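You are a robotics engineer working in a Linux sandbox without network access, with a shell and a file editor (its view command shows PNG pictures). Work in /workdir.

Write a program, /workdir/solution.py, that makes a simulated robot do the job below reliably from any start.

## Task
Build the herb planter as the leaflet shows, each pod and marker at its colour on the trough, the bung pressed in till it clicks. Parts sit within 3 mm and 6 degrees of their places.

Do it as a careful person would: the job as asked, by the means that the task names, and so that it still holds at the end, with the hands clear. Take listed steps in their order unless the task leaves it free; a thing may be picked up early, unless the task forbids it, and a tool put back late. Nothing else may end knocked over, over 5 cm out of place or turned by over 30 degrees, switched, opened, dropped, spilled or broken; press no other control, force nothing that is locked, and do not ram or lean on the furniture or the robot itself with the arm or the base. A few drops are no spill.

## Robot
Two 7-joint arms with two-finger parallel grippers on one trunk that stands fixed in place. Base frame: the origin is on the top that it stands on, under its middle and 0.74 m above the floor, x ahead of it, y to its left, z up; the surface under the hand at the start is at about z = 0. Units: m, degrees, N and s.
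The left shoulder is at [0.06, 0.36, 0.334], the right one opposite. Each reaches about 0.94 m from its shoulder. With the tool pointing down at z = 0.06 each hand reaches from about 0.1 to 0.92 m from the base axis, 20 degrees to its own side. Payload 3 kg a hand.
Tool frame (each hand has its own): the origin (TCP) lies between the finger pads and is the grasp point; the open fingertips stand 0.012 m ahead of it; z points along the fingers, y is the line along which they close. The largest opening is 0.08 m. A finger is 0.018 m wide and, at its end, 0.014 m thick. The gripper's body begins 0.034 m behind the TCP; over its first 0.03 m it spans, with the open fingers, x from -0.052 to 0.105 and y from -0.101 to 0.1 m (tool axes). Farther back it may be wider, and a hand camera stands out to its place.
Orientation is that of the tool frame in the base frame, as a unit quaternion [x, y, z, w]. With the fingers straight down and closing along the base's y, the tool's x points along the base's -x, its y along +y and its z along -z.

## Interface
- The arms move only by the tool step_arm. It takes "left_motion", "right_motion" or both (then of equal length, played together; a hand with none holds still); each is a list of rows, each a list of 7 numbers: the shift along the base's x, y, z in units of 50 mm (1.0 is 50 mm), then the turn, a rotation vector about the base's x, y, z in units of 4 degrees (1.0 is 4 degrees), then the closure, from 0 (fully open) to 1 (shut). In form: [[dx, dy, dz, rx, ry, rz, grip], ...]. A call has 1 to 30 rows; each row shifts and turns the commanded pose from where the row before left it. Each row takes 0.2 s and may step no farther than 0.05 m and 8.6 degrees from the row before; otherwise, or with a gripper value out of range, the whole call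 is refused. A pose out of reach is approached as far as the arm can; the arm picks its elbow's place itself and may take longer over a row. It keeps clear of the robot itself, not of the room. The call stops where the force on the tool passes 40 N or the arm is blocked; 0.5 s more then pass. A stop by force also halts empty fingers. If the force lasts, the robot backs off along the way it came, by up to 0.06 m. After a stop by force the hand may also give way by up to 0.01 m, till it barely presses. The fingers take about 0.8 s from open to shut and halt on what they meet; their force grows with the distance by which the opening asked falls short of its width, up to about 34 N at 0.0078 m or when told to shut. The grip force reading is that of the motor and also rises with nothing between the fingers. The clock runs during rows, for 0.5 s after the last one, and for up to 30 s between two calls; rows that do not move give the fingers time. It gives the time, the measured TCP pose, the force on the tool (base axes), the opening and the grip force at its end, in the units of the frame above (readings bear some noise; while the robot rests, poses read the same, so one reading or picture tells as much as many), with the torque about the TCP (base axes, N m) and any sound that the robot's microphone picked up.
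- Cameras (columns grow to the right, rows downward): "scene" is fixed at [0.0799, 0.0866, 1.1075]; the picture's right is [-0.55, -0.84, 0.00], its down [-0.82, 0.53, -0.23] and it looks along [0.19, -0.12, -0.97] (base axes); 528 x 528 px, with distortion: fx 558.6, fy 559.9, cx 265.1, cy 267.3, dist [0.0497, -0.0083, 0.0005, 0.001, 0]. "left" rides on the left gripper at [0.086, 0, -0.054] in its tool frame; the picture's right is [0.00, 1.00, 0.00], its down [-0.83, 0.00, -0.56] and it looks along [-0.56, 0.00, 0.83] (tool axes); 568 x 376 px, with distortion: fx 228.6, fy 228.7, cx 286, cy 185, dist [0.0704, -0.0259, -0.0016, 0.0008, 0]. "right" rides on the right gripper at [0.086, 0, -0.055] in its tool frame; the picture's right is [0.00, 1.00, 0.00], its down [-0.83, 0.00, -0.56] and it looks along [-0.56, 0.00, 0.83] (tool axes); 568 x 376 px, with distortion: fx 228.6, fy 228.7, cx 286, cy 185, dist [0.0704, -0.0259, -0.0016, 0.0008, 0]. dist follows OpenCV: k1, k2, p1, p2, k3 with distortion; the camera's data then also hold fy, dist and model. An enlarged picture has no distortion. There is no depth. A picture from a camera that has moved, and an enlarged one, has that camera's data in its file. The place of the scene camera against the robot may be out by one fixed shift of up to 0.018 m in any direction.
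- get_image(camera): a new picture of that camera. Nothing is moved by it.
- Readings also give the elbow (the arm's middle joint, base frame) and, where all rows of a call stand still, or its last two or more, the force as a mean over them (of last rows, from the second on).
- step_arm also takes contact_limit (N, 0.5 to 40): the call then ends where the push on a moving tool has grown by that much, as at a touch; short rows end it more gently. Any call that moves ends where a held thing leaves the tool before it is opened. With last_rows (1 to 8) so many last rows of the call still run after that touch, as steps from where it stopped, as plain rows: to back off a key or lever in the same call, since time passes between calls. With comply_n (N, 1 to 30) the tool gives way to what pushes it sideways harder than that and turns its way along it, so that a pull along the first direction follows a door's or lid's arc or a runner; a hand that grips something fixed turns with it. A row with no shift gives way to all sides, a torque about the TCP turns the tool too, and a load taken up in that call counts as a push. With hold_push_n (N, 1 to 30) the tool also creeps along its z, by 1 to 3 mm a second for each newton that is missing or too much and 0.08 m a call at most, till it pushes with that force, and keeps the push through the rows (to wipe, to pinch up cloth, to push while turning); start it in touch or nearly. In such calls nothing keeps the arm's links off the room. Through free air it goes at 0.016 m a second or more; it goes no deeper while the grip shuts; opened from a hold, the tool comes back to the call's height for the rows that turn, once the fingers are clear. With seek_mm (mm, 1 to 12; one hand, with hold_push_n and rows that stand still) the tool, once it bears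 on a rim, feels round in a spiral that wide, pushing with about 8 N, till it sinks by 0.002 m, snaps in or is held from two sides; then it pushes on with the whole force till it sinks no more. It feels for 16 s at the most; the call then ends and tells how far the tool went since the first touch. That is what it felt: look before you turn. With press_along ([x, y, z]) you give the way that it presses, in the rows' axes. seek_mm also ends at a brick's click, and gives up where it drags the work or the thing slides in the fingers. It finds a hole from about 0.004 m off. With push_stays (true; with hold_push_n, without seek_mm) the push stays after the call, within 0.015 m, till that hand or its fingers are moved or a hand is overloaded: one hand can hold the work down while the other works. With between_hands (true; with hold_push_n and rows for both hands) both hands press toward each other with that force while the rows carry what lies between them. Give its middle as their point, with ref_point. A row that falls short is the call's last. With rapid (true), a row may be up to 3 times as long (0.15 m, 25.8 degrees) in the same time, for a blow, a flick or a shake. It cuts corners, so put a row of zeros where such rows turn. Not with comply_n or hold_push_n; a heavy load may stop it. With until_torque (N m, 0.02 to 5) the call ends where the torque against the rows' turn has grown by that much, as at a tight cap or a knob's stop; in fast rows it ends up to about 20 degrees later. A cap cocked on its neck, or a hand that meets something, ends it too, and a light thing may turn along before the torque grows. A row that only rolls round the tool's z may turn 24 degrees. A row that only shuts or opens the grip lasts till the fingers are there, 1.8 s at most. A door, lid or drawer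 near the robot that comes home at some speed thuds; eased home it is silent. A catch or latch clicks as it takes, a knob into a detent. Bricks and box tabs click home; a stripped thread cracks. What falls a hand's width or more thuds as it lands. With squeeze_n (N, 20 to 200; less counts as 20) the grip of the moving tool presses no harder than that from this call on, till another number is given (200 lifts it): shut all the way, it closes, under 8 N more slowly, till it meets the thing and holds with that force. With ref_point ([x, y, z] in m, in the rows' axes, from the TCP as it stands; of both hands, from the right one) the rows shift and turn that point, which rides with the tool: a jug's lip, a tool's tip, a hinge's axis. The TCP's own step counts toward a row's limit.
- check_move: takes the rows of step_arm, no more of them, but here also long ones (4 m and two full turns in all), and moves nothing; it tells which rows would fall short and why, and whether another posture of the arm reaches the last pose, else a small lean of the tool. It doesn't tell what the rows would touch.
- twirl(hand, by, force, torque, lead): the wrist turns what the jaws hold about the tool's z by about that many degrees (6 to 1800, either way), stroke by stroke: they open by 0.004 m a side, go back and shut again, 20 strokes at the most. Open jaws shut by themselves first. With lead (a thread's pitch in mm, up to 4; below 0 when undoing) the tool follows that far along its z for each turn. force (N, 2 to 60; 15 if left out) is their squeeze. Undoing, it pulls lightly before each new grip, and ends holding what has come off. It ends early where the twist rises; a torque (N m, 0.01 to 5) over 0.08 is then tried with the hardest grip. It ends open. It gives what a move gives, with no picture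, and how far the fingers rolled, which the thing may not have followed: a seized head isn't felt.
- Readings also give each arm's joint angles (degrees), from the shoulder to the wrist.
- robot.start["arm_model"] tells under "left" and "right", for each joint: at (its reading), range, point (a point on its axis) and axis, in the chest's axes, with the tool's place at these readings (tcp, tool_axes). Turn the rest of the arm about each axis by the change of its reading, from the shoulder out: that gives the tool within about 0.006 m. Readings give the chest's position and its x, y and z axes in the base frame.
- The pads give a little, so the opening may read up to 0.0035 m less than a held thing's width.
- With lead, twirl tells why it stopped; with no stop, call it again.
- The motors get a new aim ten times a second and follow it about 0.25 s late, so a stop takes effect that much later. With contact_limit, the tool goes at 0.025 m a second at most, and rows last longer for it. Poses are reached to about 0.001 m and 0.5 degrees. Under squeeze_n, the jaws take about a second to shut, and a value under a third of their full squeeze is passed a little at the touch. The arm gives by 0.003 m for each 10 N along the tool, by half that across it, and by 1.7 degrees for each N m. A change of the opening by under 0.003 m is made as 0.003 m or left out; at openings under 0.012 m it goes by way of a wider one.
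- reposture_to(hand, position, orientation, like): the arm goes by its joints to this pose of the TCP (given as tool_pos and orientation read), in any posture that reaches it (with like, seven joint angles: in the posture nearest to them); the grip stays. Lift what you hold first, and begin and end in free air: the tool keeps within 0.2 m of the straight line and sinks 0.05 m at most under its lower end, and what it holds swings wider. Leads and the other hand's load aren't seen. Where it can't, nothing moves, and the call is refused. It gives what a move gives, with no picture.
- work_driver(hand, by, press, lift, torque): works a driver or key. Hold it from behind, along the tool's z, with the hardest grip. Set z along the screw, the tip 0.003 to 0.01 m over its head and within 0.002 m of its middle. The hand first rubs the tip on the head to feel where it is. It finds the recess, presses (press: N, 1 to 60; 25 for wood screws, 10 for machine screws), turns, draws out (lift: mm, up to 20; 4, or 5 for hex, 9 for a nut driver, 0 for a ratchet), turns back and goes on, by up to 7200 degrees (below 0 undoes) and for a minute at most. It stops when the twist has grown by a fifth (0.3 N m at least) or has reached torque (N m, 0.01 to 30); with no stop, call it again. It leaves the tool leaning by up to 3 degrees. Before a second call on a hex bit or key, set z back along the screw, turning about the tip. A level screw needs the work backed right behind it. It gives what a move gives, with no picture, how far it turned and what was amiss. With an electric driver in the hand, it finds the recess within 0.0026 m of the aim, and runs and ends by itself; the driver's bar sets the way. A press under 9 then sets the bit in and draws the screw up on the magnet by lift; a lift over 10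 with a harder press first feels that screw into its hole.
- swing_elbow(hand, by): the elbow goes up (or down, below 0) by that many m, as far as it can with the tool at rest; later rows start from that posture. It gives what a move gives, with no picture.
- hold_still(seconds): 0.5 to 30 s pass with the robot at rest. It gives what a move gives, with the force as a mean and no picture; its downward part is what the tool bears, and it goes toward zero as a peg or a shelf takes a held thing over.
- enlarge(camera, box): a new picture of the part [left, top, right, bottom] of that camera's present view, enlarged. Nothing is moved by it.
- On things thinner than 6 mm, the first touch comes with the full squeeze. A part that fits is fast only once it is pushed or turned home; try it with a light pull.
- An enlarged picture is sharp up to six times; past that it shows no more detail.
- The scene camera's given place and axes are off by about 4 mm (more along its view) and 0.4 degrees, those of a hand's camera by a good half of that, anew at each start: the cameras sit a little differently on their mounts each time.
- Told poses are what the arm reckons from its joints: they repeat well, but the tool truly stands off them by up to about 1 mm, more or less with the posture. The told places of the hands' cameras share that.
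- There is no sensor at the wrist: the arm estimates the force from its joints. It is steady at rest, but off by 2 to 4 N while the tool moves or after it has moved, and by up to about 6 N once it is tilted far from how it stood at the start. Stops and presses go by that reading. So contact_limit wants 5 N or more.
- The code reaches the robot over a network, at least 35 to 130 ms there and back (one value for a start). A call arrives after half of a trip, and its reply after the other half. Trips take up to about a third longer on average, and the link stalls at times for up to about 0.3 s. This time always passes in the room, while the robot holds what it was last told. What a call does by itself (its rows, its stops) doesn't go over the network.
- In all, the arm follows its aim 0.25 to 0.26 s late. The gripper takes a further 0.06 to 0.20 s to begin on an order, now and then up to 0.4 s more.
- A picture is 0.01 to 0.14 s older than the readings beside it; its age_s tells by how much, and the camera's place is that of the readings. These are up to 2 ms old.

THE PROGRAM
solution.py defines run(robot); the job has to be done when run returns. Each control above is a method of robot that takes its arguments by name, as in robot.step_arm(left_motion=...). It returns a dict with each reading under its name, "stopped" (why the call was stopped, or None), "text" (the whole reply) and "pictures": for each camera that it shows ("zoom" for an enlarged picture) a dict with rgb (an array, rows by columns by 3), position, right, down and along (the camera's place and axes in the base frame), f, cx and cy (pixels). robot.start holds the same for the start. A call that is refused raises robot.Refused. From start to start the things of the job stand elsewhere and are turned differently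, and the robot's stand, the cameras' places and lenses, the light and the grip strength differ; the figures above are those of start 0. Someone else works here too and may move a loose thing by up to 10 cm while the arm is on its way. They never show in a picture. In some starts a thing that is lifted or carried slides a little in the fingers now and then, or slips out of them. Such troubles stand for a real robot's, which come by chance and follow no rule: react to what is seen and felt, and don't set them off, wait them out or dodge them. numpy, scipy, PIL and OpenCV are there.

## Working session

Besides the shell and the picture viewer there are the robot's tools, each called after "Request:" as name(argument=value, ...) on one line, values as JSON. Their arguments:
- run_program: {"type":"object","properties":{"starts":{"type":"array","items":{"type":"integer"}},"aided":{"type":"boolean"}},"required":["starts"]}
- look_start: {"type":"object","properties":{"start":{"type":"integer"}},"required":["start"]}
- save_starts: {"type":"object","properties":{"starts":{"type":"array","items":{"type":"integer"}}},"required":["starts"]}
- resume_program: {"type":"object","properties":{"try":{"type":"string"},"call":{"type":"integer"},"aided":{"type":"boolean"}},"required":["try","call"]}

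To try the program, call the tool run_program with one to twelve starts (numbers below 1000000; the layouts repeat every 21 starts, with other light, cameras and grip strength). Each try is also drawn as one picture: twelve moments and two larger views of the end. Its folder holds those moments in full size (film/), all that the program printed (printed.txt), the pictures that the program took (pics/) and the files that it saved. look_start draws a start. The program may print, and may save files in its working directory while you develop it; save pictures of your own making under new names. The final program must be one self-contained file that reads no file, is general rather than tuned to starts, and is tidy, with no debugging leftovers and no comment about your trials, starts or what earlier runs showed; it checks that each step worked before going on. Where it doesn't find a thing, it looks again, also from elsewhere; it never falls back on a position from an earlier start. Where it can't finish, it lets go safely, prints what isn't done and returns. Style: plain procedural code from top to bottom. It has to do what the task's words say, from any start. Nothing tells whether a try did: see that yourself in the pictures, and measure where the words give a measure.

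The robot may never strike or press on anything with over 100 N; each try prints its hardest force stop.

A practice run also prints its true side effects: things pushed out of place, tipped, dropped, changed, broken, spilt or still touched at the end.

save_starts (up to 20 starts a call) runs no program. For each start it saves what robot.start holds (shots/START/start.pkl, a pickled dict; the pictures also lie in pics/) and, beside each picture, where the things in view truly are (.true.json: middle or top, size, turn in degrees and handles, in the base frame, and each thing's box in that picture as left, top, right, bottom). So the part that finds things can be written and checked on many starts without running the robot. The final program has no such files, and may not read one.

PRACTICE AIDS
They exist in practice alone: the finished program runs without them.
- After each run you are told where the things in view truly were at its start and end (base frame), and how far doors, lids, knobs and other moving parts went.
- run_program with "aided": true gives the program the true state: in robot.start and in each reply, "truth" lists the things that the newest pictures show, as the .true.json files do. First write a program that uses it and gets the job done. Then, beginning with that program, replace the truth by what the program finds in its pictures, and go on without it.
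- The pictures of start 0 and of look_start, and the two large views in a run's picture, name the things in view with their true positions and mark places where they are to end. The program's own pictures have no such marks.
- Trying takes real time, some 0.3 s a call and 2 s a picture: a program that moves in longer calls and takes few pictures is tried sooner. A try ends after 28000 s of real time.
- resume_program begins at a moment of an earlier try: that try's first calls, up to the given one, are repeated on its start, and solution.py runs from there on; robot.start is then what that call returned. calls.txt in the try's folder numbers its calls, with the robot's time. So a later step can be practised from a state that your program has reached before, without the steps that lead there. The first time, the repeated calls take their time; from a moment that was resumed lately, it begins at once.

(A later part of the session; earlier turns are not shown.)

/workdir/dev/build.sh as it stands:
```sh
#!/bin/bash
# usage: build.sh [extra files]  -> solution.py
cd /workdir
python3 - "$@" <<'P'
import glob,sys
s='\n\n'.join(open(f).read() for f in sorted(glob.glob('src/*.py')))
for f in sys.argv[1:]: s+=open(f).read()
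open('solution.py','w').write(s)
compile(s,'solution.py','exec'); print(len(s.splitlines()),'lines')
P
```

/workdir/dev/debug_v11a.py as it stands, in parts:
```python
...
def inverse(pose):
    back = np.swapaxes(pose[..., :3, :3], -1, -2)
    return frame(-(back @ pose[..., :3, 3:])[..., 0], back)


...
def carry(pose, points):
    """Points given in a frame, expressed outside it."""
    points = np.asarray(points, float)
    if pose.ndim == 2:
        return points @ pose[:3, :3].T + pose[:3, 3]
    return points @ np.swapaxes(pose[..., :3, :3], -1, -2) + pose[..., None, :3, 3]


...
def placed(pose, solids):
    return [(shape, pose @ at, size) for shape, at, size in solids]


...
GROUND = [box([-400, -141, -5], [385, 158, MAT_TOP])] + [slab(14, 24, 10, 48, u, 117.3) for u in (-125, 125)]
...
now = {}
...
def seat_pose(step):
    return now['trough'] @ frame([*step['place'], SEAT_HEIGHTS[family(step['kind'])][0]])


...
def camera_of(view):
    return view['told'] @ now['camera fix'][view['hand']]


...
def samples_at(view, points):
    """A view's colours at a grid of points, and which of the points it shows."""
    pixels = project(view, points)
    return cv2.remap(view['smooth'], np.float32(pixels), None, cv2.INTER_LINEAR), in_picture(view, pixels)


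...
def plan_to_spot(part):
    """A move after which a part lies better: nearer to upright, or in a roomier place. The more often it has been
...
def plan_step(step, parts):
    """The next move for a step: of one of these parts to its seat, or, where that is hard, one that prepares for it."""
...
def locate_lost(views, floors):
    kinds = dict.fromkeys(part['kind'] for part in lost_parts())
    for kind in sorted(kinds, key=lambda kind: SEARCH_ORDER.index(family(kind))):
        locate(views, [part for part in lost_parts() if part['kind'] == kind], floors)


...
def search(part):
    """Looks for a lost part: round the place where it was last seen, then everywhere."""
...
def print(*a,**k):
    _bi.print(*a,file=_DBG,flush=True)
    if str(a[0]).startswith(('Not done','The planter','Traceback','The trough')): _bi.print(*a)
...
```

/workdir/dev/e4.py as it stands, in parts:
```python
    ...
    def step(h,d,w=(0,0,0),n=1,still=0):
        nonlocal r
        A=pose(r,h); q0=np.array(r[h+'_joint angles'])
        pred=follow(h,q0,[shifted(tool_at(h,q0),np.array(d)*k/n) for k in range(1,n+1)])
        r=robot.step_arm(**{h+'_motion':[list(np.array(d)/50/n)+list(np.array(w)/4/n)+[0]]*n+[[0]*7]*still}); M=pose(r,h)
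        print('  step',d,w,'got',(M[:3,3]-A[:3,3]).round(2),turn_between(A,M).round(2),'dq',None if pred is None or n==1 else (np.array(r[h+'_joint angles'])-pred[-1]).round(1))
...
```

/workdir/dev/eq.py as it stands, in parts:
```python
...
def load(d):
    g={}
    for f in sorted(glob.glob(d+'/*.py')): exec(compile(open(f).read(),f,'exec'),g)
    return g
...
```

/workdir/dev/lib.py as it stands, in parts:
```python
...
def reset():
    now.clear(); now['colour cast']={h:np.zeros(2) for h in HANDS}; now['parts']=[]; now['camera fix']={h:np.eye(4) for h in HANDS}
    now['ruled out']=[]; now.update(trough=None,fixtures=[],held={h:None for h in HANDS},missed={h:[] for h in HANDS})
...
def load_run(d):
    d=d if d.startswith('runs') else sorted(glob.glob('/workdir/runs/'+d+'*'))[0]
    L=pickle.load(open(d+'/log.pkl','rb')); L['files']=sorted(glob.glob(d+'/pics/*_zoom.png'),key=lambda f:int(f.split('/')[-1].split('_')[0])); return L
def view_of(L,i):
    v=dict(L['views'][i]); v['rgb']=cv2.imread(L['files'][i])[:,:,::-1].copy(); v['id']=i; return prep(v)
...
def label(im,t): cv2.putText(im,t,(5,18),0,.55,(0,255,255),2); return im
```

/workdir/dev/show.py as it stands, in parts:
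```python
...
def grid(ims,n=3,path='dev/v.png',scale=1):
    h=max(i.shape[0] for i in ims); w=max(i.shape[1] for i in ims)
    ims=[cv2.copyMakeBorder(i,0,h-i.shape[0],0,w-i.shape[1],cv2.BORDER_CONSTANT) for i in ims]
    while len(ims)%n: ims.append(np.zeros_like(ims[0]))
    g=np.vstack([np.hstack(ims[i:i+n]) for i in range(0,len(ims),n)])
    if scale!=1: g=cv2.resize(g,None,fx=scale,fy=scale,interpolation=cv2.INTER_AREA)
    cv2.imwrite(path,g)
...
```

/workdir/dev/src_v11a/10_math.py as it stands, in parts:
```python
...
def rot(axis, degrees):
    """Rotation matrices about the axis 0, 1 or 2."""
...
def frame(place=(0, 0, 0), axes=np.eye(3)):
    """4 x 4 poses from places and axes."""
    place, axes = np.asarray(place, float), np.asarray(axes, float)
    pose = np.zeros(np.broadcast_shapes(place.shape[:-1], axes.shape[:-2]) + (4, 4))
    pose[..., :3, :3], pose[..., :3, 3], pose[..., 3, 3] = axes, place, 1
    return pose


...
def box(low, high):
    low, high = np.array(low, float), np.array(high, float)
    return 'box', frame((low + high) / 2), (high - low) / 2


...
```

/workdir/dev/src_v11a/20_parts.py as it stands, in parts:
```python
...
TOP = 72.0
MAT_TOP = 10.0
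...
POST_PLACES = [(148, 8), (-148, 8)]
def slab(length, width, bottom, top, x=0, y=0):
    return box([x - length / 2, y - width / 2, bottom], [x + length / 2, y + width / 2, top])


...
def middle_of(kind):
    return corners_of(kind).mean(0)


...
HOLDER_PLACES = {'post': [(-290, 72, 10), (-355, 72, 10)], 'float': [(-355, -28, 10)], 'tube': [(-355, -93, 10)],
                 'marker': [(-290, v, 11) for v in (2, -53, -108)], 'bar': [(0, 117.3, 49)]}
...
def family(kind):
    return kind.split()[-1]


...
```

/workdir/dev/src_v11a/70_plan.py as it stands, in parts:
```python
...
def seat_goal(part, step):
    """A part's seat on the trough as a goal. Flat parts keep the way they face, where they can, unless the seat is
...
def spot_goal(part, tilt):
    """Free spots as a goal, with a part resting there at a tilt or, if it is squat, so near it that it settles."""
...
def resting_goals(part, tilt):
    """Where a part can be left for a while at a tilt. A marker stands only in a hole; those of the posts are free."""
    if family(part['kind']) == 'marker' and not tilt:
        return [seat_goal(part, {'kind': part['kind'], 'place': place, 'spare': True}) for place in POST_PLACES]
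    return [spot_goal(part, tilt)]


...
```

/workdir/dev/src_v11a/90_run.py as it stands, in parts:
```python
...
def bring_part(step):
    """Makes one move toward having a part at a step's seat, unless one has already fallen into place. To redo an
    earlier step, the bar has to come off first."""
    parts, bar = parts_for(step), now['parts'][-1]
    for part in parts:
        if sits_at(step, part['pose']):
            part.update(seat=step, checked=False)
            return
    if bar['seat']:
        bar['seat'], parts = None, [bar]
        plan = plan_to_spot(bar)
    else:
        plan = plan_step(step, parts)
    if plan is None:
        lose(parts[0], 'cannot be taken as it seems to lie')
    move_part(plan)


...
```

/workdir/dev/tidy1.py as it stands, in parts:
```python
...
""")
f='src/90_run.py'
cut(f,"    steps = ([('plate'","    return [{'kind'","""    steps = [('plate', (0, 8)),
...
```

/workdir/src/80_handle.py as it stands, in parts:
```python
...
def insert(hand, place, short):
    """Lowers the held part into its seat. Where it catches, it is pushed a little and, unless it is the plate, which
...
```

```bash
cd /workdir && sed -n '/\[1291 225\] == bar/,/\[1399 231\]/p' runs/072_start320/debug.txt | cut -c1-260; python3 - <<'E'
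import pickle,re
L=pickle.load(open('runs/072_start320/log.pkl','rb'))
for n,t,_ in L['events']:
    m=re.match(r't: ([\d.]+)',t)
    if m and (1310<float(m.group(1))<1323 or 1345<float(m.group(1))<1358):
        h='left' if float(m.group(1))<1330 else 'right'
        print(' | '.join(l for l in t.splitlines() if l.startswith(('t:',h+'_tool',h+'_joint',h+'_contact','stop',h+'_ori')) or not l.startswith(('left','right','chest')))[:600])
E
sed -n '/== bung: left cost 94/,/== bung: left cost 105/p' runs/072_start319/debug.txt | cut -c1-260
```

```text
[1291 225] == bar: left cost 14 lean 0 yaw 90 at [ 169. -217.    0.    0.  -90.]  (0s)
[1310 226]    refit 0.70 (was 0.78) [ 3.42 -1.07 -0.79] tilt 0.1 free 0.70/0.8
[1319 227]    refit 0.63 (was 0.78) [-0.1   0.99  0.61] tilt 0.1 free 0.63/0.2
[1321 227]      stopped: stopped in row 7 (left hand): touch 
Setback: the left hand was held up on its way down.
[1324 227] == bar: right cost 31 lean 0 yaw 90 at [ 173. -217.   -0.    0.  -90.]  (0s)
[1350 228]    refit 0.49 (was 0.78) [-2.52  0.58  1.35] tilt 0.1 free 0.49/0.7
[1355 229]    refit 0.43 (was 0.78) [-0.1  -0.15 -0.01] tilt 0.1 free 0.43/0.3
[1357 229]      stopped: stopped in row 7 (right hand): touch 
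Setback: the right hand was held up on its way down.
[1360 229] == bar: left cost 31 lean 10 yaw 90 at [ 170. -216.    1.    0.  -90.]  (0s)
[1385 230]    refit 0.72 (was 0.78) [ 2.44 -0.55 -1.69] tilt 0.1 free 0.72/0.3
[1394 231]    refit 0.60 (was 0.78) [-0.03  0.02  0.23] tilt 0.0 free 0.60/0.1
[1397 231]      stopped: stopped in row 6 (left hand): touch 
Setback: the left hand was held up on its way down.
[1399 231] == bar: left cost 39 lean 10 yaw 90 at [ 173. -217.   -0.    0.  -90.]  (4s)
t: 1310.1 | left_tool_pos: [0.1699, -0.0971, 0.1898] | left_orientation: [0.708, 0.706, 0.001, -0.001] | left_contact_force: [-1.9, -0.2, -0.4] | left_joint angles: [-13.3, 32.8, 89.1, 139.3, -44.9, 50.0, 18.2]
t: 1317.2 | left_tool_pos: [0.1723, -0.0992, 0.061] | left_orientation: [0.708, 0.706, 0.0, -0.001] | left_contact_force: [0.4, -0.7, -0.8] | left_joint angles: [11.6, 39.5, 57.6, 136.6, -62.1, 37.4, 28.4]
t: 1319.2 | left_tool_pos: [0.1719, -0.099, 0.0386] | left_orientation: [0.708, 0.706, 0.001, -0.001] | left_contact_force: [1.1, 0.1, -1.5] | left_joint angles: [14.9, 41.9, 53.4, 135.3, -65.6, 36.0, 30.7]
t: 1321.8 | left_tool_pos: [0.1719, -0.098, 0.0223] | left_orientation: [0.707, 0.707, 0.001, -0.001] | left_contact_force: [0.2, 2.9, 3.4] | left_joint angles: [16.5, 44.1, 51.1, 134.2, -68.9, 35.6, 32.7] | stopped in row 7 (left hand): the force on the tool changed by as much as was asked; the commanded pose now lies on the row's line, as far along as the tool got
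t: 1347.0 | right_tool_pos: [0.4235, -0.0215, 0.2346] | right_orientation: [0.919, 0.227, 0.282, -0.156] | right_contact_force: [-0.3, 0.5, 0.3] | right_joint angles: [90.9, 1.8, -59.3, 136.3, -124.2, -9.8, -48.4]
t: 1348.5 | right_tool_pos: [0.1731, -0.1024, 0.1125] | right_orientation: [0.707, 0.707, 0.001, 0.0] | right_contact_force: [-0.4, 0.9, -0.5] | right_joint angles: [110.6, 13.1, -51.0, 147.2, -156.6, -26.3, -50.9]
t: 1350.1 | right_tool_pos: [0.1723, -0.1018, 0.1125] | right_orientation: [0.706, 0.708, 0.002, 0.0] | right_contact_force: [-0.7, 0.7, -0.2] | right_joint angles: [110.9, 12.9, -51.0, 147.3, -156.8, -26.1, -50.6]
t: 1355.2 | right_tool_pos: [0.1709, -0.1014, 0.0376] | right_orientation: [0.706, 0.708, -0.002, 0.002] | right_contact_force: [-1.7, 0.5, 1.2] | right_joint angles: [85.6, 22.8, -29.0, 148.0, -137.9, -16.0, -72.6]
t: 1357.6 | right_tool_pos: [0.1707, -0.102, 0.0219] | right_orientation: [0.706, 0.708, -0.001, 0.003] | right_contact_force: [-2.2, 0.2, 1.1] | right_joint angles: [79.3, 24.5, -23.2, 148.0, -135.4, -13.1, -76.1] | stopped in row 7 (right hand): the force on the tool changed by as much as was asked; the commanded pose now lies on the row's line, as far along as the tool got
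[ 797 124] == bung: left cost 94 lean 30 yaw 47 at [ 118. -251.   21.  180.   77.] STAGE (30s)
[ 836 125]    refit 0.47 (was 0.55) [-0.07  0.1   0.93] tilt 180.0 free 0.47/178.8
[ 839 125]      stopped: None {'left hand out of reach, approached as far as the arm can': "row 11 (row 11: the arm would meet the robot's body; short by 0.004 m and 0.0 degrees)"}
Setback: the left hand was held up on its way down.
[ 840 125] == bung: left cost 105 lean 30 yaw 70 at [ 117. -251.   22.  180.  145.] STAGE (32s)
```

```bash
cd /workdir && cat dev/lib.py | head -60; cat dev/show.py | head -40
```

```text
import glob,pickle,sys,time
sys.path.insert(0,'/workdir/dev')
from show import grid
for _f in sorted(glob.glob('/workdir/src/*.py')): exec(compile(open(_f).read(),_f,'exec'))
np.set_printoptions(precision=2,suppress=True,linewidth=170)
STARTS=[0,1,3,4,5,6,8,9,11,12,14,17]
def reset():
    now.clear(); now['colour cast']={h:np.zeros(2) for h in HANDS}; now['parts']=[]; now['camera fix']={h:np.eye(4) for h in HANDS}
    now['ruled out']=[]; now.update(trough=None,fixtures=[],held={h:None for h in HANDS},missed={h:[] for h in HANDS})
def prep(v):
    v['smooth']=cv2.GaussianBlur(np.float32(v['rgb']),(0,0),0.7); return v
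def survey_of(s):
    V,t=pickle.load(open(f'/workdir/runs/012_start{s}/survey.pkl','rb'))
    return [prep(v) for p in V for v in p],t
def kind_of(n):
    for a,b in (('basil','green'),('thyme','purple'),('chives','yellow')):
        if a in n: return n.replace(a,b)
    return n.split()[-1]
def draw(v,items,hiders=(),flip=True,scale=1):
    im=cv2.resize(v['rgb'][:,:,::-1].copy(),None,fx=scale,fy=scale,interpolation=cv2.INTER_CUBIC)
    for kind,pose in items:
        eye=camera_of(v)[:3,3]; P,T,N,C=outline(kind,pose,eye)
        P=P[(P-eye)@camera_of(v)[:3,2]>10]
        if len(P): P=P[~hidden(list(hiders)+hand_solids(v['tool'],v['opening']),eye,P)]
        for a in (project(v,P)+.5)*scale-.5:
            if abs(a).max()<5000: cv2.circle(im,(int(a[0]*16),int(a[1]*16)),14,(255,0,255),-1,cv2.LINE_AA,4)
    return im[::-1,::-1].copy() if flip else im
def pv(p): return np.concatenate([p[:3,3],[angle(p[:3,2],UP),heading(p[:3,0])]])
def load_run(d):
    d=d if d.startswith('runs') else sorted(glob.glob('/workdir/runs/'+d+'*'))[0]
    L=pickle.load(open(d+'/log.pkl','rb')); L['files']=sorted(glob.glob(d+'/pics/*_zoom.png'),key=lambda f:int(f.split('/')[-1].split('_')[0])); return L
def view_of(L,i):
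    v=dict(L['views'][i]); v['rgb']=cv2.imread(L['files'][i])[:,:,::-1].copy(); v['id']=i; return prep(v)
def restore(L,e):
    reset(); now.update(pickle.loads(pickle.dumps(e['state']))); return [view_of(L,i) for i in e['views']],now['parts'][e['idx']]
def label(im,t): cv2.putText(im,t,(5,18),0,.55,(0,255,255),2); return im
import pickle,sys,cv2,numpy as np
def grid(ims,n=3,path='dev/v.png',scale=1):
    h=max(i.shape[0] for i in ims); w=max(i.shape[1] for i in ims)
    ims=[cv2.copyMakeBorder(i,0,h-i.shape[0],0,w-i.shape[1],cv2.BORDER_CONSTANT) for i in ims]
    while len(ims)%n: ims.append(np.zeros_like(ims[0]))
    g=np.vstack([np.hstack(ims[i:i+n]) for i in range(0,len(ims),n)])
    if scale!=1: g=cv2.resize(g,None,fx=scale,fy=scale,interpolation=cv2.INTER_AREA)
    cv2.imwrite(path,g)
if __name__=='__main__':
    L={e['name']:e for e in pickle.load(open(sys.argv[1],'rb'))}
    ims=[]
    for n in sys.argv[2:]:
        im=L[n]['pic']['rgb'][::-1,::-1,::-1].copy(); cv2.putText(im,n,(5,20),0,.6,(0,255,255),2); ims.append(im)
    grid(ims,3 if len(ims)>4 else 2)
```

```bash
cd /workdir && export OMP_NUM_THREADS=1 && cat > dev/matedge.py <<'E'
exec(open('/workdir/dev/lib.py').read())
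ims=[]
for d in sys.argv[1:]:
    L=load_run(d); reset(); now.update(L['world'])
    u,v=np.meshgrid(np.arange(-460,460,1.5),np.arange(200,-220,-1.5))
    P=carry(now['mat'],np.stack([u,v,np.full(u.shape,10.)],-1))
    stack=[]
    for i in range(16):
        V=view_of(L,i); c,s=samples_at(V,P); c=c.copy(); c[~s]=np.nan; stack.append(c)
    import warnings; warnings.simplefilter('ignore')
    im=np.nan_to_num(np.nanmedian(stack,0))[:,:,::-1]; im=np.clip(255*(im/255)**.7,0,255).astype(np.uint8).copy()
    for uu,vv in [(a,b) for a in np.arange(-400,386,15) for b in (-141,158)]+[(a,b) for a in (-400,385) for b in np.arange(-141,158,15)]:
        cv2.circle(im,(int((uu+460)/1.5),int((200-vv)/1.5)),1,(255,0,255),-1)
    ims.append(label(im,d))
grid(ims,2)
E
python3 dev/matedge.py runs/072_start320 runs/072_start321 runs/072_start319 runs/072_start318 runs/071_start314 runs/071_start310
```

```text
(no output)
```

View /workdir/dev/v.png

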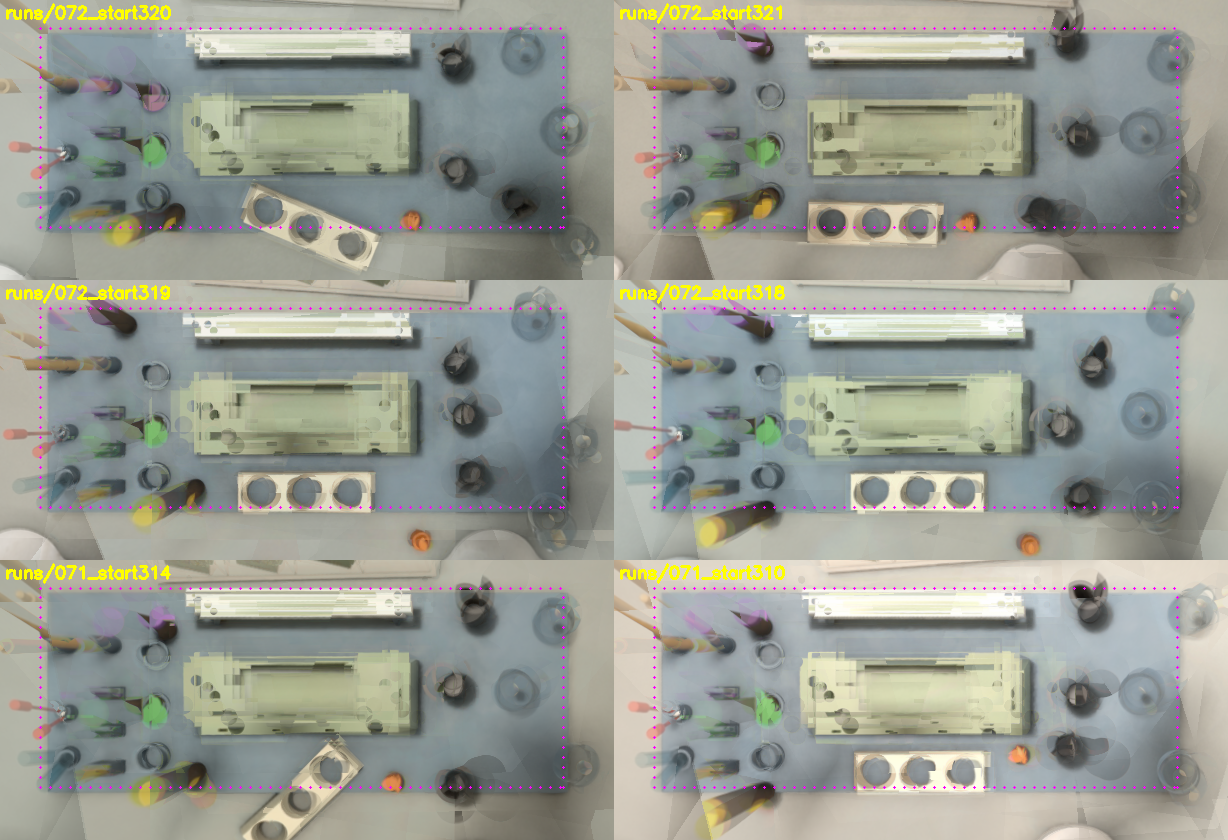

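```bash
cd /workdir && export OMP_NUM_THREADS=1 && cat > dev/matedge2.py <<'E'
exec(open('/workdir/dev/lib.py').read())
res={k:[] for k in ('front','back','left','right')}
for d in sys.argv[1:]:
    L=load_run(d); reset(); now.update(L['world']); one={k:[] for k in res}
    for i in range(16):
        V=view_of(L,i); eye=carry(inverse(now['mat']),camera_of(V)[:3,3])
        for name,ax,sg,c,span in (('front',1,-1,145,380),('back',1,1,150,380),('left',0,-1,390,140),('right',0,1,390,140)):
            if sg*eye[ax]>c-10: continue
            t=np.arange(c-22,c+22,.5); s=np.arange(-span,span,6.)
            P=np.zeros((len(s),len(t),3)); P[...,2]=10; P[...,ax]=sg*t; P[...,1-ax]=s[:,None]
            col,ok=samples_at(V,carry(now['mat'],P)); ok=ok.all(1)
            b=np.log(col[...,2]+5)-np.log(col[...,0]+5); l=np.log(col.mean(-1)+5)
            good=ok&(b[:,:10].mean(1)-b[:,-10:].mean(1)>.12)&(l[:,:10].std(1)<.03)&(l[:,-10:].std(1)<.04)
            if good.sum()<5: continue
            g=np.abs(np.diff(col[good],axis=1)).sum(-1)
            one[name]+= [np.median(t[g.argmax(1)]+.25)]
    print(d,{k:np.round(np.median(v),1) if v else None for k,v in one.items()})
E
python3 dev/matedge2.py runs/072_* runs/071_*; grep -n "GROUND\|MAT_TOP" src/*.py | cut -c1-170
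```

```text
runs/072_start316 {'front': np.float64(148.8), 'back': np.float64(153.2), 'left': np.float64(389.8), 'right': np.float64(391.2)}
runs/072_start317 {'front': np.float64(147.8), 'back': np.float64(151.2), 'left': np.float64(388.2), 'right': np.float64(389.8)}
runs/072_start318 {'front': np.float64(147.2), 'back': np.float64(151.2), 'left': np.float64(389.5), 'right': np.float64(387.8)}
runs/072_start319 {'front': np.float64(147.2), 'back': np.float64(152.0), 'left': np.float64(389.2), 'right': np.float64(390.0)}
runs/072_start320 {'front': np.float64(148.0), 'back': np.float64(151.2), 'left': np.float64(389.8), 'right': np.float64(391.2)}
runs/072_start321 {'front': np.float64(148.2), 'back': np.float64(151.8), 'left': np.float64(388.8), 'right': np.float64(390.0)}
runs/071_start310 {'front': np.float64(147.2), 'back': np.float64(151.8), 'left': np.float64(389.8), 'right': np.float64(388.2)}
runs/071_start311 {'front': np.float64(147.8), 'back': np.float64(151.2), 'left': np.float64(389.2), 'right': np.float64(389.8)}
runs/071_start312 {'front': np.float64(147.8), 'back': np.float64(151.2), 'left': np.float64(389.2), 'right': np.float64(388.8)}
runs/071_start313 {'front': np.float64(148.2), 'back': np.float64(151.8), 'left': np.float64(390.0), 'right': np.float64(390.2)}
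runs/071_start314 {'front': np.float64(148.2), 'back': np.float64(152.2), 'left': np.float64(389.8), 'right': np.float64(390.8)}
runs/071_start315 {'front': np.float64(148.2), 'back': np.float64(153.2), 'left': np.float64(389.0), 'right': np.float64(391.5)}
src/20_parts.py:5:MAT_TOP = 10.0
src/20_parts.py:67:GROUND = [box([-400, -141, -5], [385, 158, MAT_TOP])] + [slab(14, 24, 10, 48, u, 117.3) for u in (-125, 125)]
src/25_scene.py:77:    bearers = [TABLE] + BODY + placed(now['mat'], GROUND) + leaflet_solids() + things_around(part)
src/65_find.py:152:        floor = min([0, MAT_TOP, lowest + 3], key=lambda height: abs(height - lowest))
src/65_find.py:153:        rest, spread = shifted(rest, UP * (floor - lowest) * (floor in (0, MAT_TOP))), [1.5, 1.5, 1.2, 0.2, 0.2, 2]
src/70_plan.py:198:    spots = [(u, v, MAT_TOP) for u in range(-360, 341, 20) for v in range(-100, 121, 20)]
src/75_survey.py:57:    fixtures = placed(now['mat'], GROUND + HOLDERS) + [find_leaflet(views)]
src/75_survey.py:60:        locate_lost(views, (0, MAT_TOP))
src/75_survey.py:87:    score, pose = grounded(views, part, *best_rest(views, part, part['pose'], (0, MAT_TOP) + LEDGES))
src/75_survey.py:119:        for floors in ((0, MAT_TOP), LEDGES) if count in (2, 4, 8, 11, len(sights)) and views else ():
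src/80_handle.py:57:        other_score, other = best_rest(views, part, pose, (0, MAT_TOP, TOP))
```

```bash
cd /workdir && export OMP_NUM_THREADS=1 && python3 - <<'E'
def sub(p,a,b):
    s=open(p).read(); assert s.count(a)==1,(p,a); open(p,'w').write(s.replace(a,b))
sub('src/20_parts.py',"GROUND = [box([-400, -141, -5], [385, 158, MAT_TOP])] + [","GROUND = [slab(779, 299, -5, MAT_TOP, 0, 2)] + [")
sub('src/70_plan.py','''    """Where a part can be left for a while at a tilt. A marker stands only in a hole; those of the posts are free."""
    if family(part['kind']) == 'marker' and not tilt:
        return [seat_goal(part, {'kind': part['kind'], 'place': place, 'spare': True}) for place in POST_PLACES]
    return [spot_goal(part, tilt)]
''','''    """Where a part can be left for a while at a tilt. A marker stands only in a hole, such as those of the posts, and
    the bar may go back on its stands."""
    kind, stands = part['kind'], now['mat'] @ frame(HOLDER_PLACES['bar'][0], rot(2, np.array([0, 180])))
    if family(kind) == 'marker' and not tilt:
        return [seat_goal(part, {'kind': kind, 'place': place, 'spare': True}) for place in POST_PLACES]
    goals = [spot_goal(part, tilt)]
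    if kind == 'bar' and not tilt and np.linalg.norm((part['pose'] - stands[0])[:3, 3]) > 30:
        goals.insert(0, {'step': None, 'poses': stands, 'costs': np.zeros(2), 'watch': middle_of(kind)[None]})
    return goals
''')
sub('src/90_run.py','''    if bar['seat']:
''','''    if step['kind'] != 'bar' and bar['pose'] is not None and bar['pose'][2, 3] > 2 * TOP:
''')
E
cat dev/replan.py; sed -n 1,40p src/10_math.py
```

```text
exec(open('/workdir/dev/lib.py').read())
import re,os
best={}
for d in sorted(glob.glob('runs/04[0-2]_*')+glob.glob('runs/03[3-9]_*')+glob.glob('runs/057_*')):
    if os.path.exists(d+'/log.pkl'): best[int(d.split('start')[1])%21]=d
for lay in range(int(sys.argv[1]),21,2):
    d=best[lay]; L=pickle.load(open(d+'/log.pkl','rb')); out=[]; seen=set()
    old=[int(x) for x in re.findall(r'== .*? cost (\d+)',open(d+'/debug.txt').read())]; costs=[]
    for step,s,H in L['saves']:
        now.clear(); now.update(pickle.loads(s)); SEAT_HEIGHTS.update(H)
        parts=[p for p in now['parts'] if p['kind']==step['kind'] and p['seat'] is None and p['pose'] is not None]
        if not parts or any(p['seat'] and p['seat']['kind']==step['kind'] and p['seat']['place']==step['place'] for p in now['parts']): continue
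        r=plan_step(step,parts)
        if r: costs.append(r['cost'])
        if r is None or r['cost']>36 or not r['goal']['step']: out.append('%s %s'%(step['kind'],'NONE' if r is None else '%s %.0f%s'%(r['hand'][0],r['cost'],'' if r['goal']['step'] else ' STAGE '+r['part']['kind'])))
    print(lay,d[5:],'mean %.1f (was %.1f, max %d)'%(np.mean(costs),np.mean(old),max(old)),out,flush=True)
# ---------------------------------------------------------------- small geometry

UP = np.array([0.0, 0.0, 1.0])
DOWN = np.diag([-1.0, 1.0, -1.0])


def unit(v):
    v = np.asarray(v, float)
    return v / np.maximum(np.linalg.norm(v, axis=-1, keepdims=True), 1e-12)


def rot(axis, degrees):
    """Rotation matrices about the axis 0, 1 or 2."""
    a = np.radians(np.asarray(degrees, float))
    m = np.zeros(a.shape + (3, 3))
    i, j = (axis + 1) % 3, (axis + 2) % 3
    m[..., axis, axis] = 1
    m[..., i, i] = m[..., j, j] = np.cos(a)
    m[..., j, i] = np.sin(a)
    m[..., i, j] = -np.sin(a)
    return m


def turn(vector):
    return Rotation.from_rotvec(vector, degrees=True).as_matrix()


def turn_between(start, end):
    return Rotation.from_matrix(end[:3, :3] @ start[:3, :3].T).as_rotvec(degrees=True)


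def frame(place=(0, 0, 0), axes=np.eye(3)):
    """4 x 4 poses from places and axes."""
    place, axes = np.asarray(place, float), np.asarray(axes, float)
    pose = np.zeros(np.broadcast_shapes(place.shape[:-1], axes.shape[:-2]) + (4, 4))
    pose[..., :3, :3], pose[..., :3, 3], pose[..., 3, 3] = axes, place, 1
    return pose


def inverse(pose):
```

```bash
cd /workdir && export OMP_NUM_THREADS=1 OPENBLAS_NUM_THREADS=1 && cat > dev/reg_mat.py <<'E'
exec(open('/workdir/dev/lib.py').read())
import re,os
best={}
for d in sorted(glob.glob('runs/04[0-2]_*')+glob.glob('runs/03[3-9]_*')+glob.glob('runs/057_*')+glob.glob('runs/060_*')):
    if os.path.exists(d+'/log.pkl'): best[int(d.split('start')[1])%21]=d
for lay in range(int(sys.argv[1]),21,2):
    d=best[lay]; L=load_run(d); out=[]; costs=[]; txt=open(d+'/debug.txt').read()
    old=[int(x) for x in re.findall(r'== .*? cost (\d+)',txt)]
    n=int(re.search(r'(\d+)\] survey',txt).group(1))
    reset(); now.update(pickle.loads(pickle.dumps(L['world']))); now['fixtures'][0]=placed(now['mat'],GROUND)[0]
    was=[(p['kind'],p['pose']) for p in now['parts']]
    for p in now['parts']: p['pose']=None; p.setdefault('bound for',None)
    locate_lost([view_of(L,i) for i in range(n)],(0,MAT_TOP))
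    for p in now['parts']:
        if p['pose'] is None: out.append('LOST '+p['kind']); continue
        e=min([np.linalg.norm(carry(q,middle_of(k))-carry(p['pose'],middle_of(k))) for k,q in was if k==p['kind'] and q is not None]+[999])
        if e>2: out.append('%s moved %.1f'%(p['kind'],e))
    for step,s,H in L['saves']:
        now.clear(); now.update(pickle.loads(s)); now['fixtures'][0]=placed(now['mat'],GROUND)[0]
        parts=[p for p in now['parts'] if p['kind']==step['kind'] and p['seat'] is None and p['pose'] is not None]
        if not parts or any(p['seat'] and p['seat']['kind']==step['kind'] and p['seat']['place']==step['place'] for p in now['parts']): continue
        r=plan_step(step,parts)
        if r: costs.append(r['cost'])
        if r is None or r['cost']>36 or not r['goal']['step']: out.append('%s %s'%(step['kind'],'NONE' if r is None else '%s %.0f%s'%(r['hand'][0],r['cost'],'' if r['goal']['step'] else ' STAGE '+r['part']['kind'])))
    bar=now['parts'][-1]; bar['pose']=seat_pose({'kind':'bar','place':(0,8)}); bar['seat']=None; r=plan_to_spot(bar)
    print(lay,d[5:],'mean %.1f (was %.1f, max %d)'%(np.mean(costs),np.mean(old),max(old)),out,'bar off',r and (round(r['cost']),len(r['goal']['poses'])),flush=True)
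E
(python3 dev/reg_mat.py 0 > dev/o1.txt 2>&1 &) ; timeout 570 python3 dev/reg_mat.py 1 > dev/o2.txt 2>&1; cat dev/o1.txt dev/o2.txt
```

```text
0 034_start42 mean 11.6 (was 11.2, max 27) [] bar off (6, 2)
2 034_start44 mean 11.1 (was 11.2, max 25) [] bar off (6, 2)
4 060_start172 mean 19.0 (was 17.7, max 96) ['yellow marker r 26 STAGE tube', 'bung l 96 STAGE bung', 'bung r 41'] bar off (5, 2)
1 034_start43 mean 10.9 (was 10.6, max 26) [] bar off (5, 2)
3 060_start150 mean 14.3 (was 14.3, max 53) ['dome moved 5.1', 'bung l 53 STAGE bung'] bar off (5, 2)
5 041_start110 mean 10.7 (was 9.0, max 9) [] bar off (5, 2)
7 042_start112 mean 10.9 (was 10.4, max 25) [] bar off (7, 2)
9 060_start156 mean 18.8 (was 16.3, max 67) ['basket r 66 STAGE basket', 'basket r 67 STAGE basket', 'yellow pod r 44 STAGE yellow pod'] bar off (7, 2)
```

```bash
cd /workdir && export OMP_NUM_THREADS=1 OPENBLAS_NUM_THREADS=1 && pgrep -af reg_mat; sed -i 's/for lay in range(int(sys.argv\[1\]),21,2):/for lay in map(int,sys.argv[1:]):/' dev/reg_mat.py; (python3 dev/reg_mat.py 11 13 15 17 19 > dev/o3.txt 2>&1 &); sleep 560; cat dev/o1.txt dev/o3.txt
```

```text
0 034_start42 mean 11.6 (was 11.2, max 27) [] bar off (6, 2)
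2 034_start44 mean 11.1 (was 11.2, max 25) [] bar off (6, 2)
4 060_start172 mean 19.0 (was 17.7, max 96) ['yellow marker r 26 STAGE tube', 'bung l 96 STAGE bung', 'bung r 41'] bar off (5, 2)
6 060_start153 mean 19.5 (was 19.5, max 66) ['yellow marker l 40', 'bung l 68 STAGE bung'] bar off (8, 2)
8 060_start155 mean 13.2 (was 12.9, max 38) ['bung l 38 STAGE bung'] bar off (6, 2)
10 057_start136 mean 11.9 (was 11.5, max 26) [] bar off (6, 2)
12 060_start159 mean 19.3 (was 19.3, max 52) ['yellow pod r 52 STAGE yellow pod', 'bung l 48 STAGE bung'] bar off (13, 2)
14 060_start161 mean 14.5 (was 14.4, max 46) ['dome moved 2.5', 'yellow pod l 46 STAGE yellow pod'] bar off (5, 2)
16 057_start142 mean 12.0 (was 11.8, max 26) [] bar off (8, 2)
18 060_start165 mean 14.9 (was 14.9, max 27) ['yellow marker r 27 STAGE tube'] bar off (6, 2)
20 057_start146 mean 11.0 (was 10.9, max 26) [] bar off (8, 2)
11 060_start158 mean 13.6 (was 13.4, max 52) ['basket l 52 STAGE basket'] bar off (7, 2)
13 057_start139 mean 11.4 (was 11.2, max 26) [] bar off (5, 2)
15 057_start141 mean 14.4 (was 14.2, max 30) [] bar off (10, 2)
17 060_start164 mean 13.8 (was 13.5, max 48) ['LOST dome', 'bung l 48'] bar off (9, 2)
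```

```bash
cd /workdir; cat dev/o3.txt | tail -2; pgrep -af reg_mat; for r in 060_start164 060_start150; do grep -A1 "\] survey" runs/$r/debug.txt | cut -c1-420; grep -A3 -E "== dome|search dome" runs/$r/debug.txt | cut -c1-150 | head -24; done
```

```text
17 060_start164 mean 13.8 (was 13.5, max 48) ['LOST dome', 'bung l 48'] bar off (9, 2)
19 057_start145 mean 11.6 (was 11.3, max 26) [] bar off (7, 2)
[ 225  28] survey ['green', 'purple', 'yellow'] [ 356.93 -149.55    2.28    0.05  -91.1 ] {'left': array([-0.03, -0.02]), 'right': array([-0.03, -0.03])} {'left': array([ 1.79,  2.18,  3.69,  0.17,  0.31, -0.34]), 'right': array([ 0.41,  4.33,  1.03, -0.11, -0.13,  0.1 ])}
    plate 0.68 | basket 0.53 | basket 0.44 | basket 0.38 | green pod 0.47 | purple pod 0.46 | yellow pod 0.62 | dome 0.53 | dome 0.48 | dome LOST | green marker 0.62 | purple marker 0.63 | yellow marker 0.59 | bung 0.44 t63 | tube 0.47 | float 0.74 | post 0.73 | post 0.66 | bar 0.80
[ 531  81] == dome: right cost 8 lean 8 yaw 175 at [ 349. -479.   13.    0.  100.]  (1s)
[ 538  82]    refit 0.48 (was 0.53) [ 1.39  0.46 -1.24] tilt 0.0 free 0.45/0.7
[ 542  83]    refit 0.54 (was 0.53) [ 0.18 -0.01 -0.39] tilt 0.1 free 0.54/0.8
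[ 550  83]    held 14.8 [-0.11 -0.06 -0.33 -0.07  0.09  0.09]
--
[ 566  88] == dome: right cost 17 lean 7 yaw -29 at [ 256. -511.   13.    0.  106.]  (3s)
[ 577  89]    refit 0.48 (was 0.48) [-0.78 -0.45 -0.42] tilt 0.0 free 0.48/0.1
[ 582  90]    refit 0.55 (was 0.48) [-0.22  0.18 -0.84] tilt 0.1 free 0.55/0.2
[ 590  90]    held 14.7 [ 0.28  0.14 -0.61  0.15 -0.08  0.1 ]
--
[ 614  97] search dome False
[ 632 103]   examine dome [ 504. -469.   14.   20.   90.] 0.62 -> (array([ 503., -472.,   13.,   19.,   90.]), '0.51')
[ 632 103]   found (array([ 503.38, -471.71,   13.19,   19.12,   89.78]), '0.51')
[ 632 103] == dome: right cost 8 lean 4 yaw 180 at [ 503. -472.   13.   19.   90.]  (1s)
[ 642 104]    refit 0.46 (was 0.51) [0.23 0.22 0.13] tilt 18.9 free 0.46/18.9
[ 647 105]    refit 0.50 (was 0.51) [ 0.14 -0.19 -0.43] tilt 18.8 free 0.50/19.0
[ 655 105]    held 14.7 [-0.53 -0.01 -0.45 -0.    0.21 -0.13]
[  49  16] survey ['green', 'purple', 'yellow'] [361.05   1.98   0.57   0.1  -88.65] {'left': array([-0.  , -0.02]), 'right': array([ 0.01, -0.02])} {'left': array([ 0.32,  0.09,  0.55, -0.17,  0.05, -0.01]), 'right': array([ 3.45,  0.33,  0.28,  0.34, -0.19, -0.25])}
    plate 0.67 | basket 0.53 | basket 0.47 | basket 0.47 | green pod 0.53 | purple pod 0.56 | yellow pod 0.67 | dome 0.65 | dome 0.48 t16 | dome 0.46 | green marker 0.67 | purple marker 0.64 | yellow marker 0.55 | bung 0.49 t179 | tube 0.43 | float 0.78 | post 0.79 | post 0.73 | bar 0.83
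[ 380  65] == dome: right cost 8 lean 9 yaw -25 at [ 513. -361.    9.   17.   65.]  (1s)
[ 389  66]    refit 0.39 (was 0.48) [-0.42 -2.27  4.13] tilt 20.9 free 0.39/17.1
[ 396  67]    refit 0.35 (was 0.48) [ 0.53  0.41 -0.05] tilt 20.5 free 0.35/17.1
[ 409  67]    held 14.7 [-0.03  0.02  0.17  0.02  0.1  -0.07]
--
[ 446  72] == dome: right cost 10 lean 8 yaw -167 at [ 368. -328.   10.    0.   58.]  (1s)
[ 456  73]    refit 0.49 (was 0.65) [ 0.16 -0.95 -0.28] tilt 0.1 free 0.49/0.8
[ 460  74]    refit 0.51 (was 0.65) [ 0.17 -0.1  -0.45] tilt 0.1 free 0.51/0.7
[ 468  74]    held 15.2 [ 0.41  0.14 -0.37  0.15  0.07  0.01]
--
[ 485  79] == dome: left cost 14 lean 8 yaw 27 at [ 239. -348.   10.    0.  102.]  (2s)
[ 501  80]    refit 0.48 (was 0.46) [ 0.79 -0.52  1.1 ] tilt 0.0 free 0.47/1.5
[ 506  81]    refit 0.47 (was 0.46) [-0.04 -0.21 -0.5 ] tilt 0.1 free 0.47/0.5
[ 514  81]    held 15.0 [-0.02  0.18 -0.05  0.18  0.06  0.01]
```

```bash
cd /workdir && dev/build.sh dev/tail.py dev/knock.py
```

```text
2549 lines
```

Request:
run_program(starts=[320,321])

```text
start 320: the program ran to its end; ended at 1268 s after 691 calls; force stops 0; side effects: none; picture: runs/073_start320/film.png
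truly, at the start (base frame, m): herb planter trough middle [0.353, -0.109, 0.041], turned -87.0 degrees; pot plate middle [0.216, -0.12, 0.018], turned -110.0 degrees; pot basket middle [0.313, -0.334, 0.038], turned -165.0 degrees; seedling dome middle [0.219, -0.514, 0.032], turned -12.0 degrees; basil pod middle [0.323, 0.115, 0.042], turned -87.0 degrees; basil marker middle [0.285, 0.178, 0.034], turned -87.0 degrees; pot basket middle [0.272, -0.423, 0.038], turned -75.0 degrees; seedling dome middle [0.377, -0.486, 0.037], turned 52.0 degrees; thyme pod middle [0.398, 0.119, 0.042], turned -87.0 degrees; thyme marker middle [0.34, 0.181, 0.034], turned -87.0 degrees; pot basket middle [0.468, -0.322, 0.038], turned 89.0 degrees; seedling dome middle [0.486, -0.422, 0.037], turned 34.0 degrees; chives pod middle [0.226, 0.081, 0.042], turned -70.0 degrees; chives marker middle [0.23, 0.176, 0.034], turned -87.0 degrees; gauge tube middle [0.242, 0.241, 0.052], turned -87.0 degrees; level float middle [0.307, 0.245, 0.06], turned -87.0 degrees
truly, at the end (base frame, m): herb planter trough middle [0.353, -0.108, 0.041], turned -87.0 degrees; pot plate middle [0.361, -0.108, 0.074], turned -87.0 degrees; pot basket middle [0.361, -0.108, 0.063], turned -112.0 degrees; seedling dome middle [0.365, -0.175, 0.108], turned 51.0 degrees; basil pod middle [0.357, -0.042, 0.071], turned -83.0 degrees; basil marker middle [0.31, -0.044, 0.079], turned -87.0 degrees; pot basket middle [0.364, -0.175, 0.063], turned -66.0 degrees; seedling dome middle [0.361, -0.108, 0.108], turned 110.0 degrees; thyme pod middle [0.361, -0.108, 0.071], turned -135.0 degrees; thyme marker middle [0.314, -0.11, 0.079], turned -86.0 degrees; pot basket middle [0.357, -0.042, 0.063],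 turned 128.0 degrees; seedling dome middle [0.357, -0.042, 0.108], turned 106.0 degrees; chives pod middle [0.364, -0.175, 0.071], turned -119.0 degrees; chives marker middle [0.317, -0.176, 0.079], turned -87.0 degrees; gauge tube middle [0.329, -0.231, 0.06], turned -12.0 degrees; level float middle [0.329, -0.23, 0.068], turned -106.0 degrees
The planter is built.

start 321: the program ran to its end; ended at 1386 s after 728 calls; force stops 0; side effects: none; picture: runs/073_start321/film.png
truly, at the start (base frame, m): herb planter trough middle [0.289, -0.176, 0.041], turned -87.0 degrees; pot plate middle [0.157, -0.114, 0.018], turned -88.0 degrees; pot basket middle [0.186, -0.359, 0.038], turned 76.0 degrees; basil pod middle [0.26, 0.048, 0.042], turned -87.0 degrees; basil marker middle [0.222, 0.111, 0.034], turned -87.0 degrees; pot basket middle [0.3, -0.41, 0.038], turned -87.0 degrees; seedling dome middle [0.305, -0.505, 0.037], turned -87.0 degrees; thyme pod middle [0.405, 0.064, 0.042], turned -14.0 degrees; thyme marker middle [0.277, 0.114, 0.034], turned -87.0 degrees; pot basket middle [0.439, -0.386, 0.038], turned -69.0 degrees; seedling dome middle [0.413, -0.538, 0.037], turned -24.0 degrees; chives pod middle [0.185, 0.044, 0.042], turned -87.0 degrees; chives marker middle [0.167, 0.109, 0.034], turned -87.0 degrees; gauge tube middle [0.179, 0.174, 0.052], turned -87.0 degrees; level float middle [0.244, 0.178, 0.06], turned -87.0 degrees; lamp post middle [0.347, 0.118, 0.095], turned -87.0 degrees
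truly, at the end (base frame, m): herb planter trough middle [0.289, -0.176, 0.041], turned -87.0 degrees; pot plate middle [0.297, -0.175, 0.074], turned -87.0 degrees; pot basket middle [0.3, -0.241, 0.063], turned 149.0 degrees; seedling dome middle [0.3, -0.241, 0.108], turned -119.0 degrees; basil pod middle [0.293, -0.11, 0.071], turned -80.0 degrees; basil marker middle [0.247, -0.112, 0.079], turned -87.0 degrees; pot basket middle [0.298, -0.175, 0.063], turned -60.0 degrees; seedling dome middle [0.298, -0.175, 0.108], turned -26.0 degrees; thyme pod middle [0.298, -0.175, 0.071], turned -77.0 degrees; thyme marker middle [0.25, -0.177, 0.079], turned -87.0 degrees; pot basket middle [0.294, -0.11, 0.063], turned -29.0 degrees; seedling dome middle [0.294, -0.11, 0.108], turned 57.0 degrees; chives pod middle [0.3, -0.24, 0.071], turned -123.0 degrees; chives marker middle [0.254, -0.243, 0.079], turned -87.0 degrees; gauge tube middle [0.265, -0.298, 0.06], turned 104.0 degrees; level float middle [0.265, -0.298, 0.068], turned -27.0 degrees
The planter is built.
```

```bash
cd /workdir && for d in runs/073_*; do echo "--- $d"; grep -E "INJECTED|Setback|STAGE|NO PLAN|search|found|Error|Not done|== bar|set down" $d/debug.txt | cut -c1-130; done; python3 dev/rel.py 'runs/072*' 'runs/073*'; python3 - <<'E'
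import re,glob
for d in sorted(glob.glob('runs/072_*')+glob.glob('runs/073_*')):
    t=open(d+'/debug.txt').read()
    print(d[5:],re.findall(r"heard': '(\w+)",t),len(re.findall('OFF',t)),min(float(x) for x in re.findall(r'confirm (\d\.\d+)',t)))
E
```

```text
--- runs/073_start320
[1011 170] INJECTED MOVE bar dome [ 428.17 -424.87   12.17]
[1011 170] == bar: left cost 6 lean 0 yaw 93 at [ 470. -102.   51.    0.  -87.]  (0s)
Setback: the dome does not show at its seat.
[1080 181] search dome [357.67 -40.87  82.48]
[1107 187]   found (array([ 425.67, -426.32,   13.21,    0.03,   25.57]), '0.43')
[1208 208] == bar: left cost 5 lean 0 yaw 93 at [ 470. -103.   50.    0.  -87.]  (0s)
--- runs/073_start321
[ 705 121] == bung: left cost 66 lean 22 yaw 177 at [ 163. -255.   11.    0.   78.] STAGE (14s)
[1138 173] INJECTED instead of bar marker True [ 344.92 -512.4    10.98]
[1138 173] == bar: left cost 7 lean 0 yaw 93 at [ 405. -170.   50.    0.  -87.]  (0s)
Setback: the dome does not show at its seat.
[1208 186] search dome [ 300.18 -240.15   81.75]
[1231 192]   found (array([ 343.54, -511.02,   11.54,    0.11,  -32.65]), '0.50')
[1322 211] == bar: left cost 8 lean 0 yaw 93 at [ 405. -169.   49.    0.  -87.]  (0s)
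plate 8 drop pct [-0.1 -0.1  0.   0.   0. ] upright 8 z after [78.4 79.1 80.7 81.6 85.6] z before [78.4 79.2 81.6 85.6]
basket 24 drop pct [-0.1 -0.1  0.   0.   0.1] upright 14 z after [ 94.8  95.6  96.6  97.4 100.6] z before [ 94.8  95.6  97.4 100.6]
pod 34 drop pct [-0.1 -0.1  0.   0.   0.2] upright 28 z after [ 99.5 100.2 103.8 106.2 108.8] z before [ 99.5 100.2 106.2 108.6]
dome 31 drop pct [-0.2 -0.1  0.   0.   0.1] upright 13 z after [134.9 135.6 137.1 138.  140.7] z before [134.9 135.6 138.  140.7]
other 71 drop pct [-1.1 -0.1  0.   0.   0.7] upright 37 z after [ 12.2  52.6  72.3 168.  190.1] z before [ 12.2  52.6 168.  190.3]
bung 11 drop pct [0.  0.  0.5 1.1 1.3] upright 4 z after [92.4 92.5 93.  93.8 94.9] z before [91.5 91.8 93.4 93.7]
marker 13 drop pct [-0.1 -0.1  0.   0.2  0.4] upright 1 z after [97.6 97.6 97.6 97.6 97.6] z before [97.7 97.7 97.7 97.7]
072_start316 ['snap'] 3 0.14
072_start317 ['snap'] 0 0.0
072_start318 ['snap'] 4 0.09
072_start319 ['snap'] 1 0.12
072_start320 ['snap'] 0 0.0
072_start321 ['snap'] 0 0.1
073_start320 ['snap'] 0 0.0
073_start321 ['snap'] 1 0.13
```

```bash
cd /workdir && dev/build.sh && python3 dev/lint.py; cp solution.py dev/final_v11.py; mkdir -p dev/src_v11 && cp src/*.py dev/src_v11/; grep -n -i -E "debug|pickle|open\(|truth|practice|trial|start [0-9]|earlier run" solution.py; head -12 solution.py; md5sum solution.py
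```

```text
2433 lines
unused function run
['s pose with its middle over a spot and its lowest point at the spot', 'joint angles', 'orientation', 'left the tool', 'has slipped out of the fingers', 'measured', 'down', 'along', 'position', 'zoom', 'tinge', 'cholesky', 's pose together with how each hand', 's pose in the part', 'the trough is nowhere to be seen', 'is not where it was', 'the trough was not where it had been', 's place for the plate', 'the plate has caught on the rim', 'has been set down as it was held', 'snap', 'click', 'the bung cannot be reached', 'the bung has not clicked home', 'does not show at its seat', 'cannot be taken as it seems to lie', 'does not go home']
over120 0 over130 0 (120, 2062)
1137:    """The motion within its spread that most edge points agree on, by narrowing random trials."""
1143:        trials = chance.multivariate_normal(middle, scatter, 350, method='cholesky')
1144:        trials[0] = middle
1146:        prior = 1 - 0.012 * ((trials / spread) ** 2).sum(1)
1147:        scores = agreement(match, trials @ rates.T, width).max(-1).mean(-1) * prior
1148:        elite = trials[np.argsort(-scores)[:18]]
1572:    trials = chance.uniform(low, high, (40000, 5))
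1574:        spin, roll, tilt, side, ahead = trials.T[..., None]
1578:        trials, holds, tools = trials[usable], holds[usable], part['pose'] @ holds[usable]
1582:        costs = np.abs(trials[:, 1]) / 5 + np.maximum(0, 6 - room)
1585:        trials = np.clip(trials[best] + changes, low, high).reshape(-1, 5)
"""Builds the herb planter with two arms. Lengths are in mm and angles in degrees throughout."""
from functools import lru_cache
from itertools import islice

import cv2
import numpy as np
from scipy.spatial.transform import Rotation


# ---------------------------------------------------------------- small geometry

UP = np.array([0.0, 0.0, 1.0])
870ed6de68c1ea4c693d12ca3e835ecc  solution.py
```

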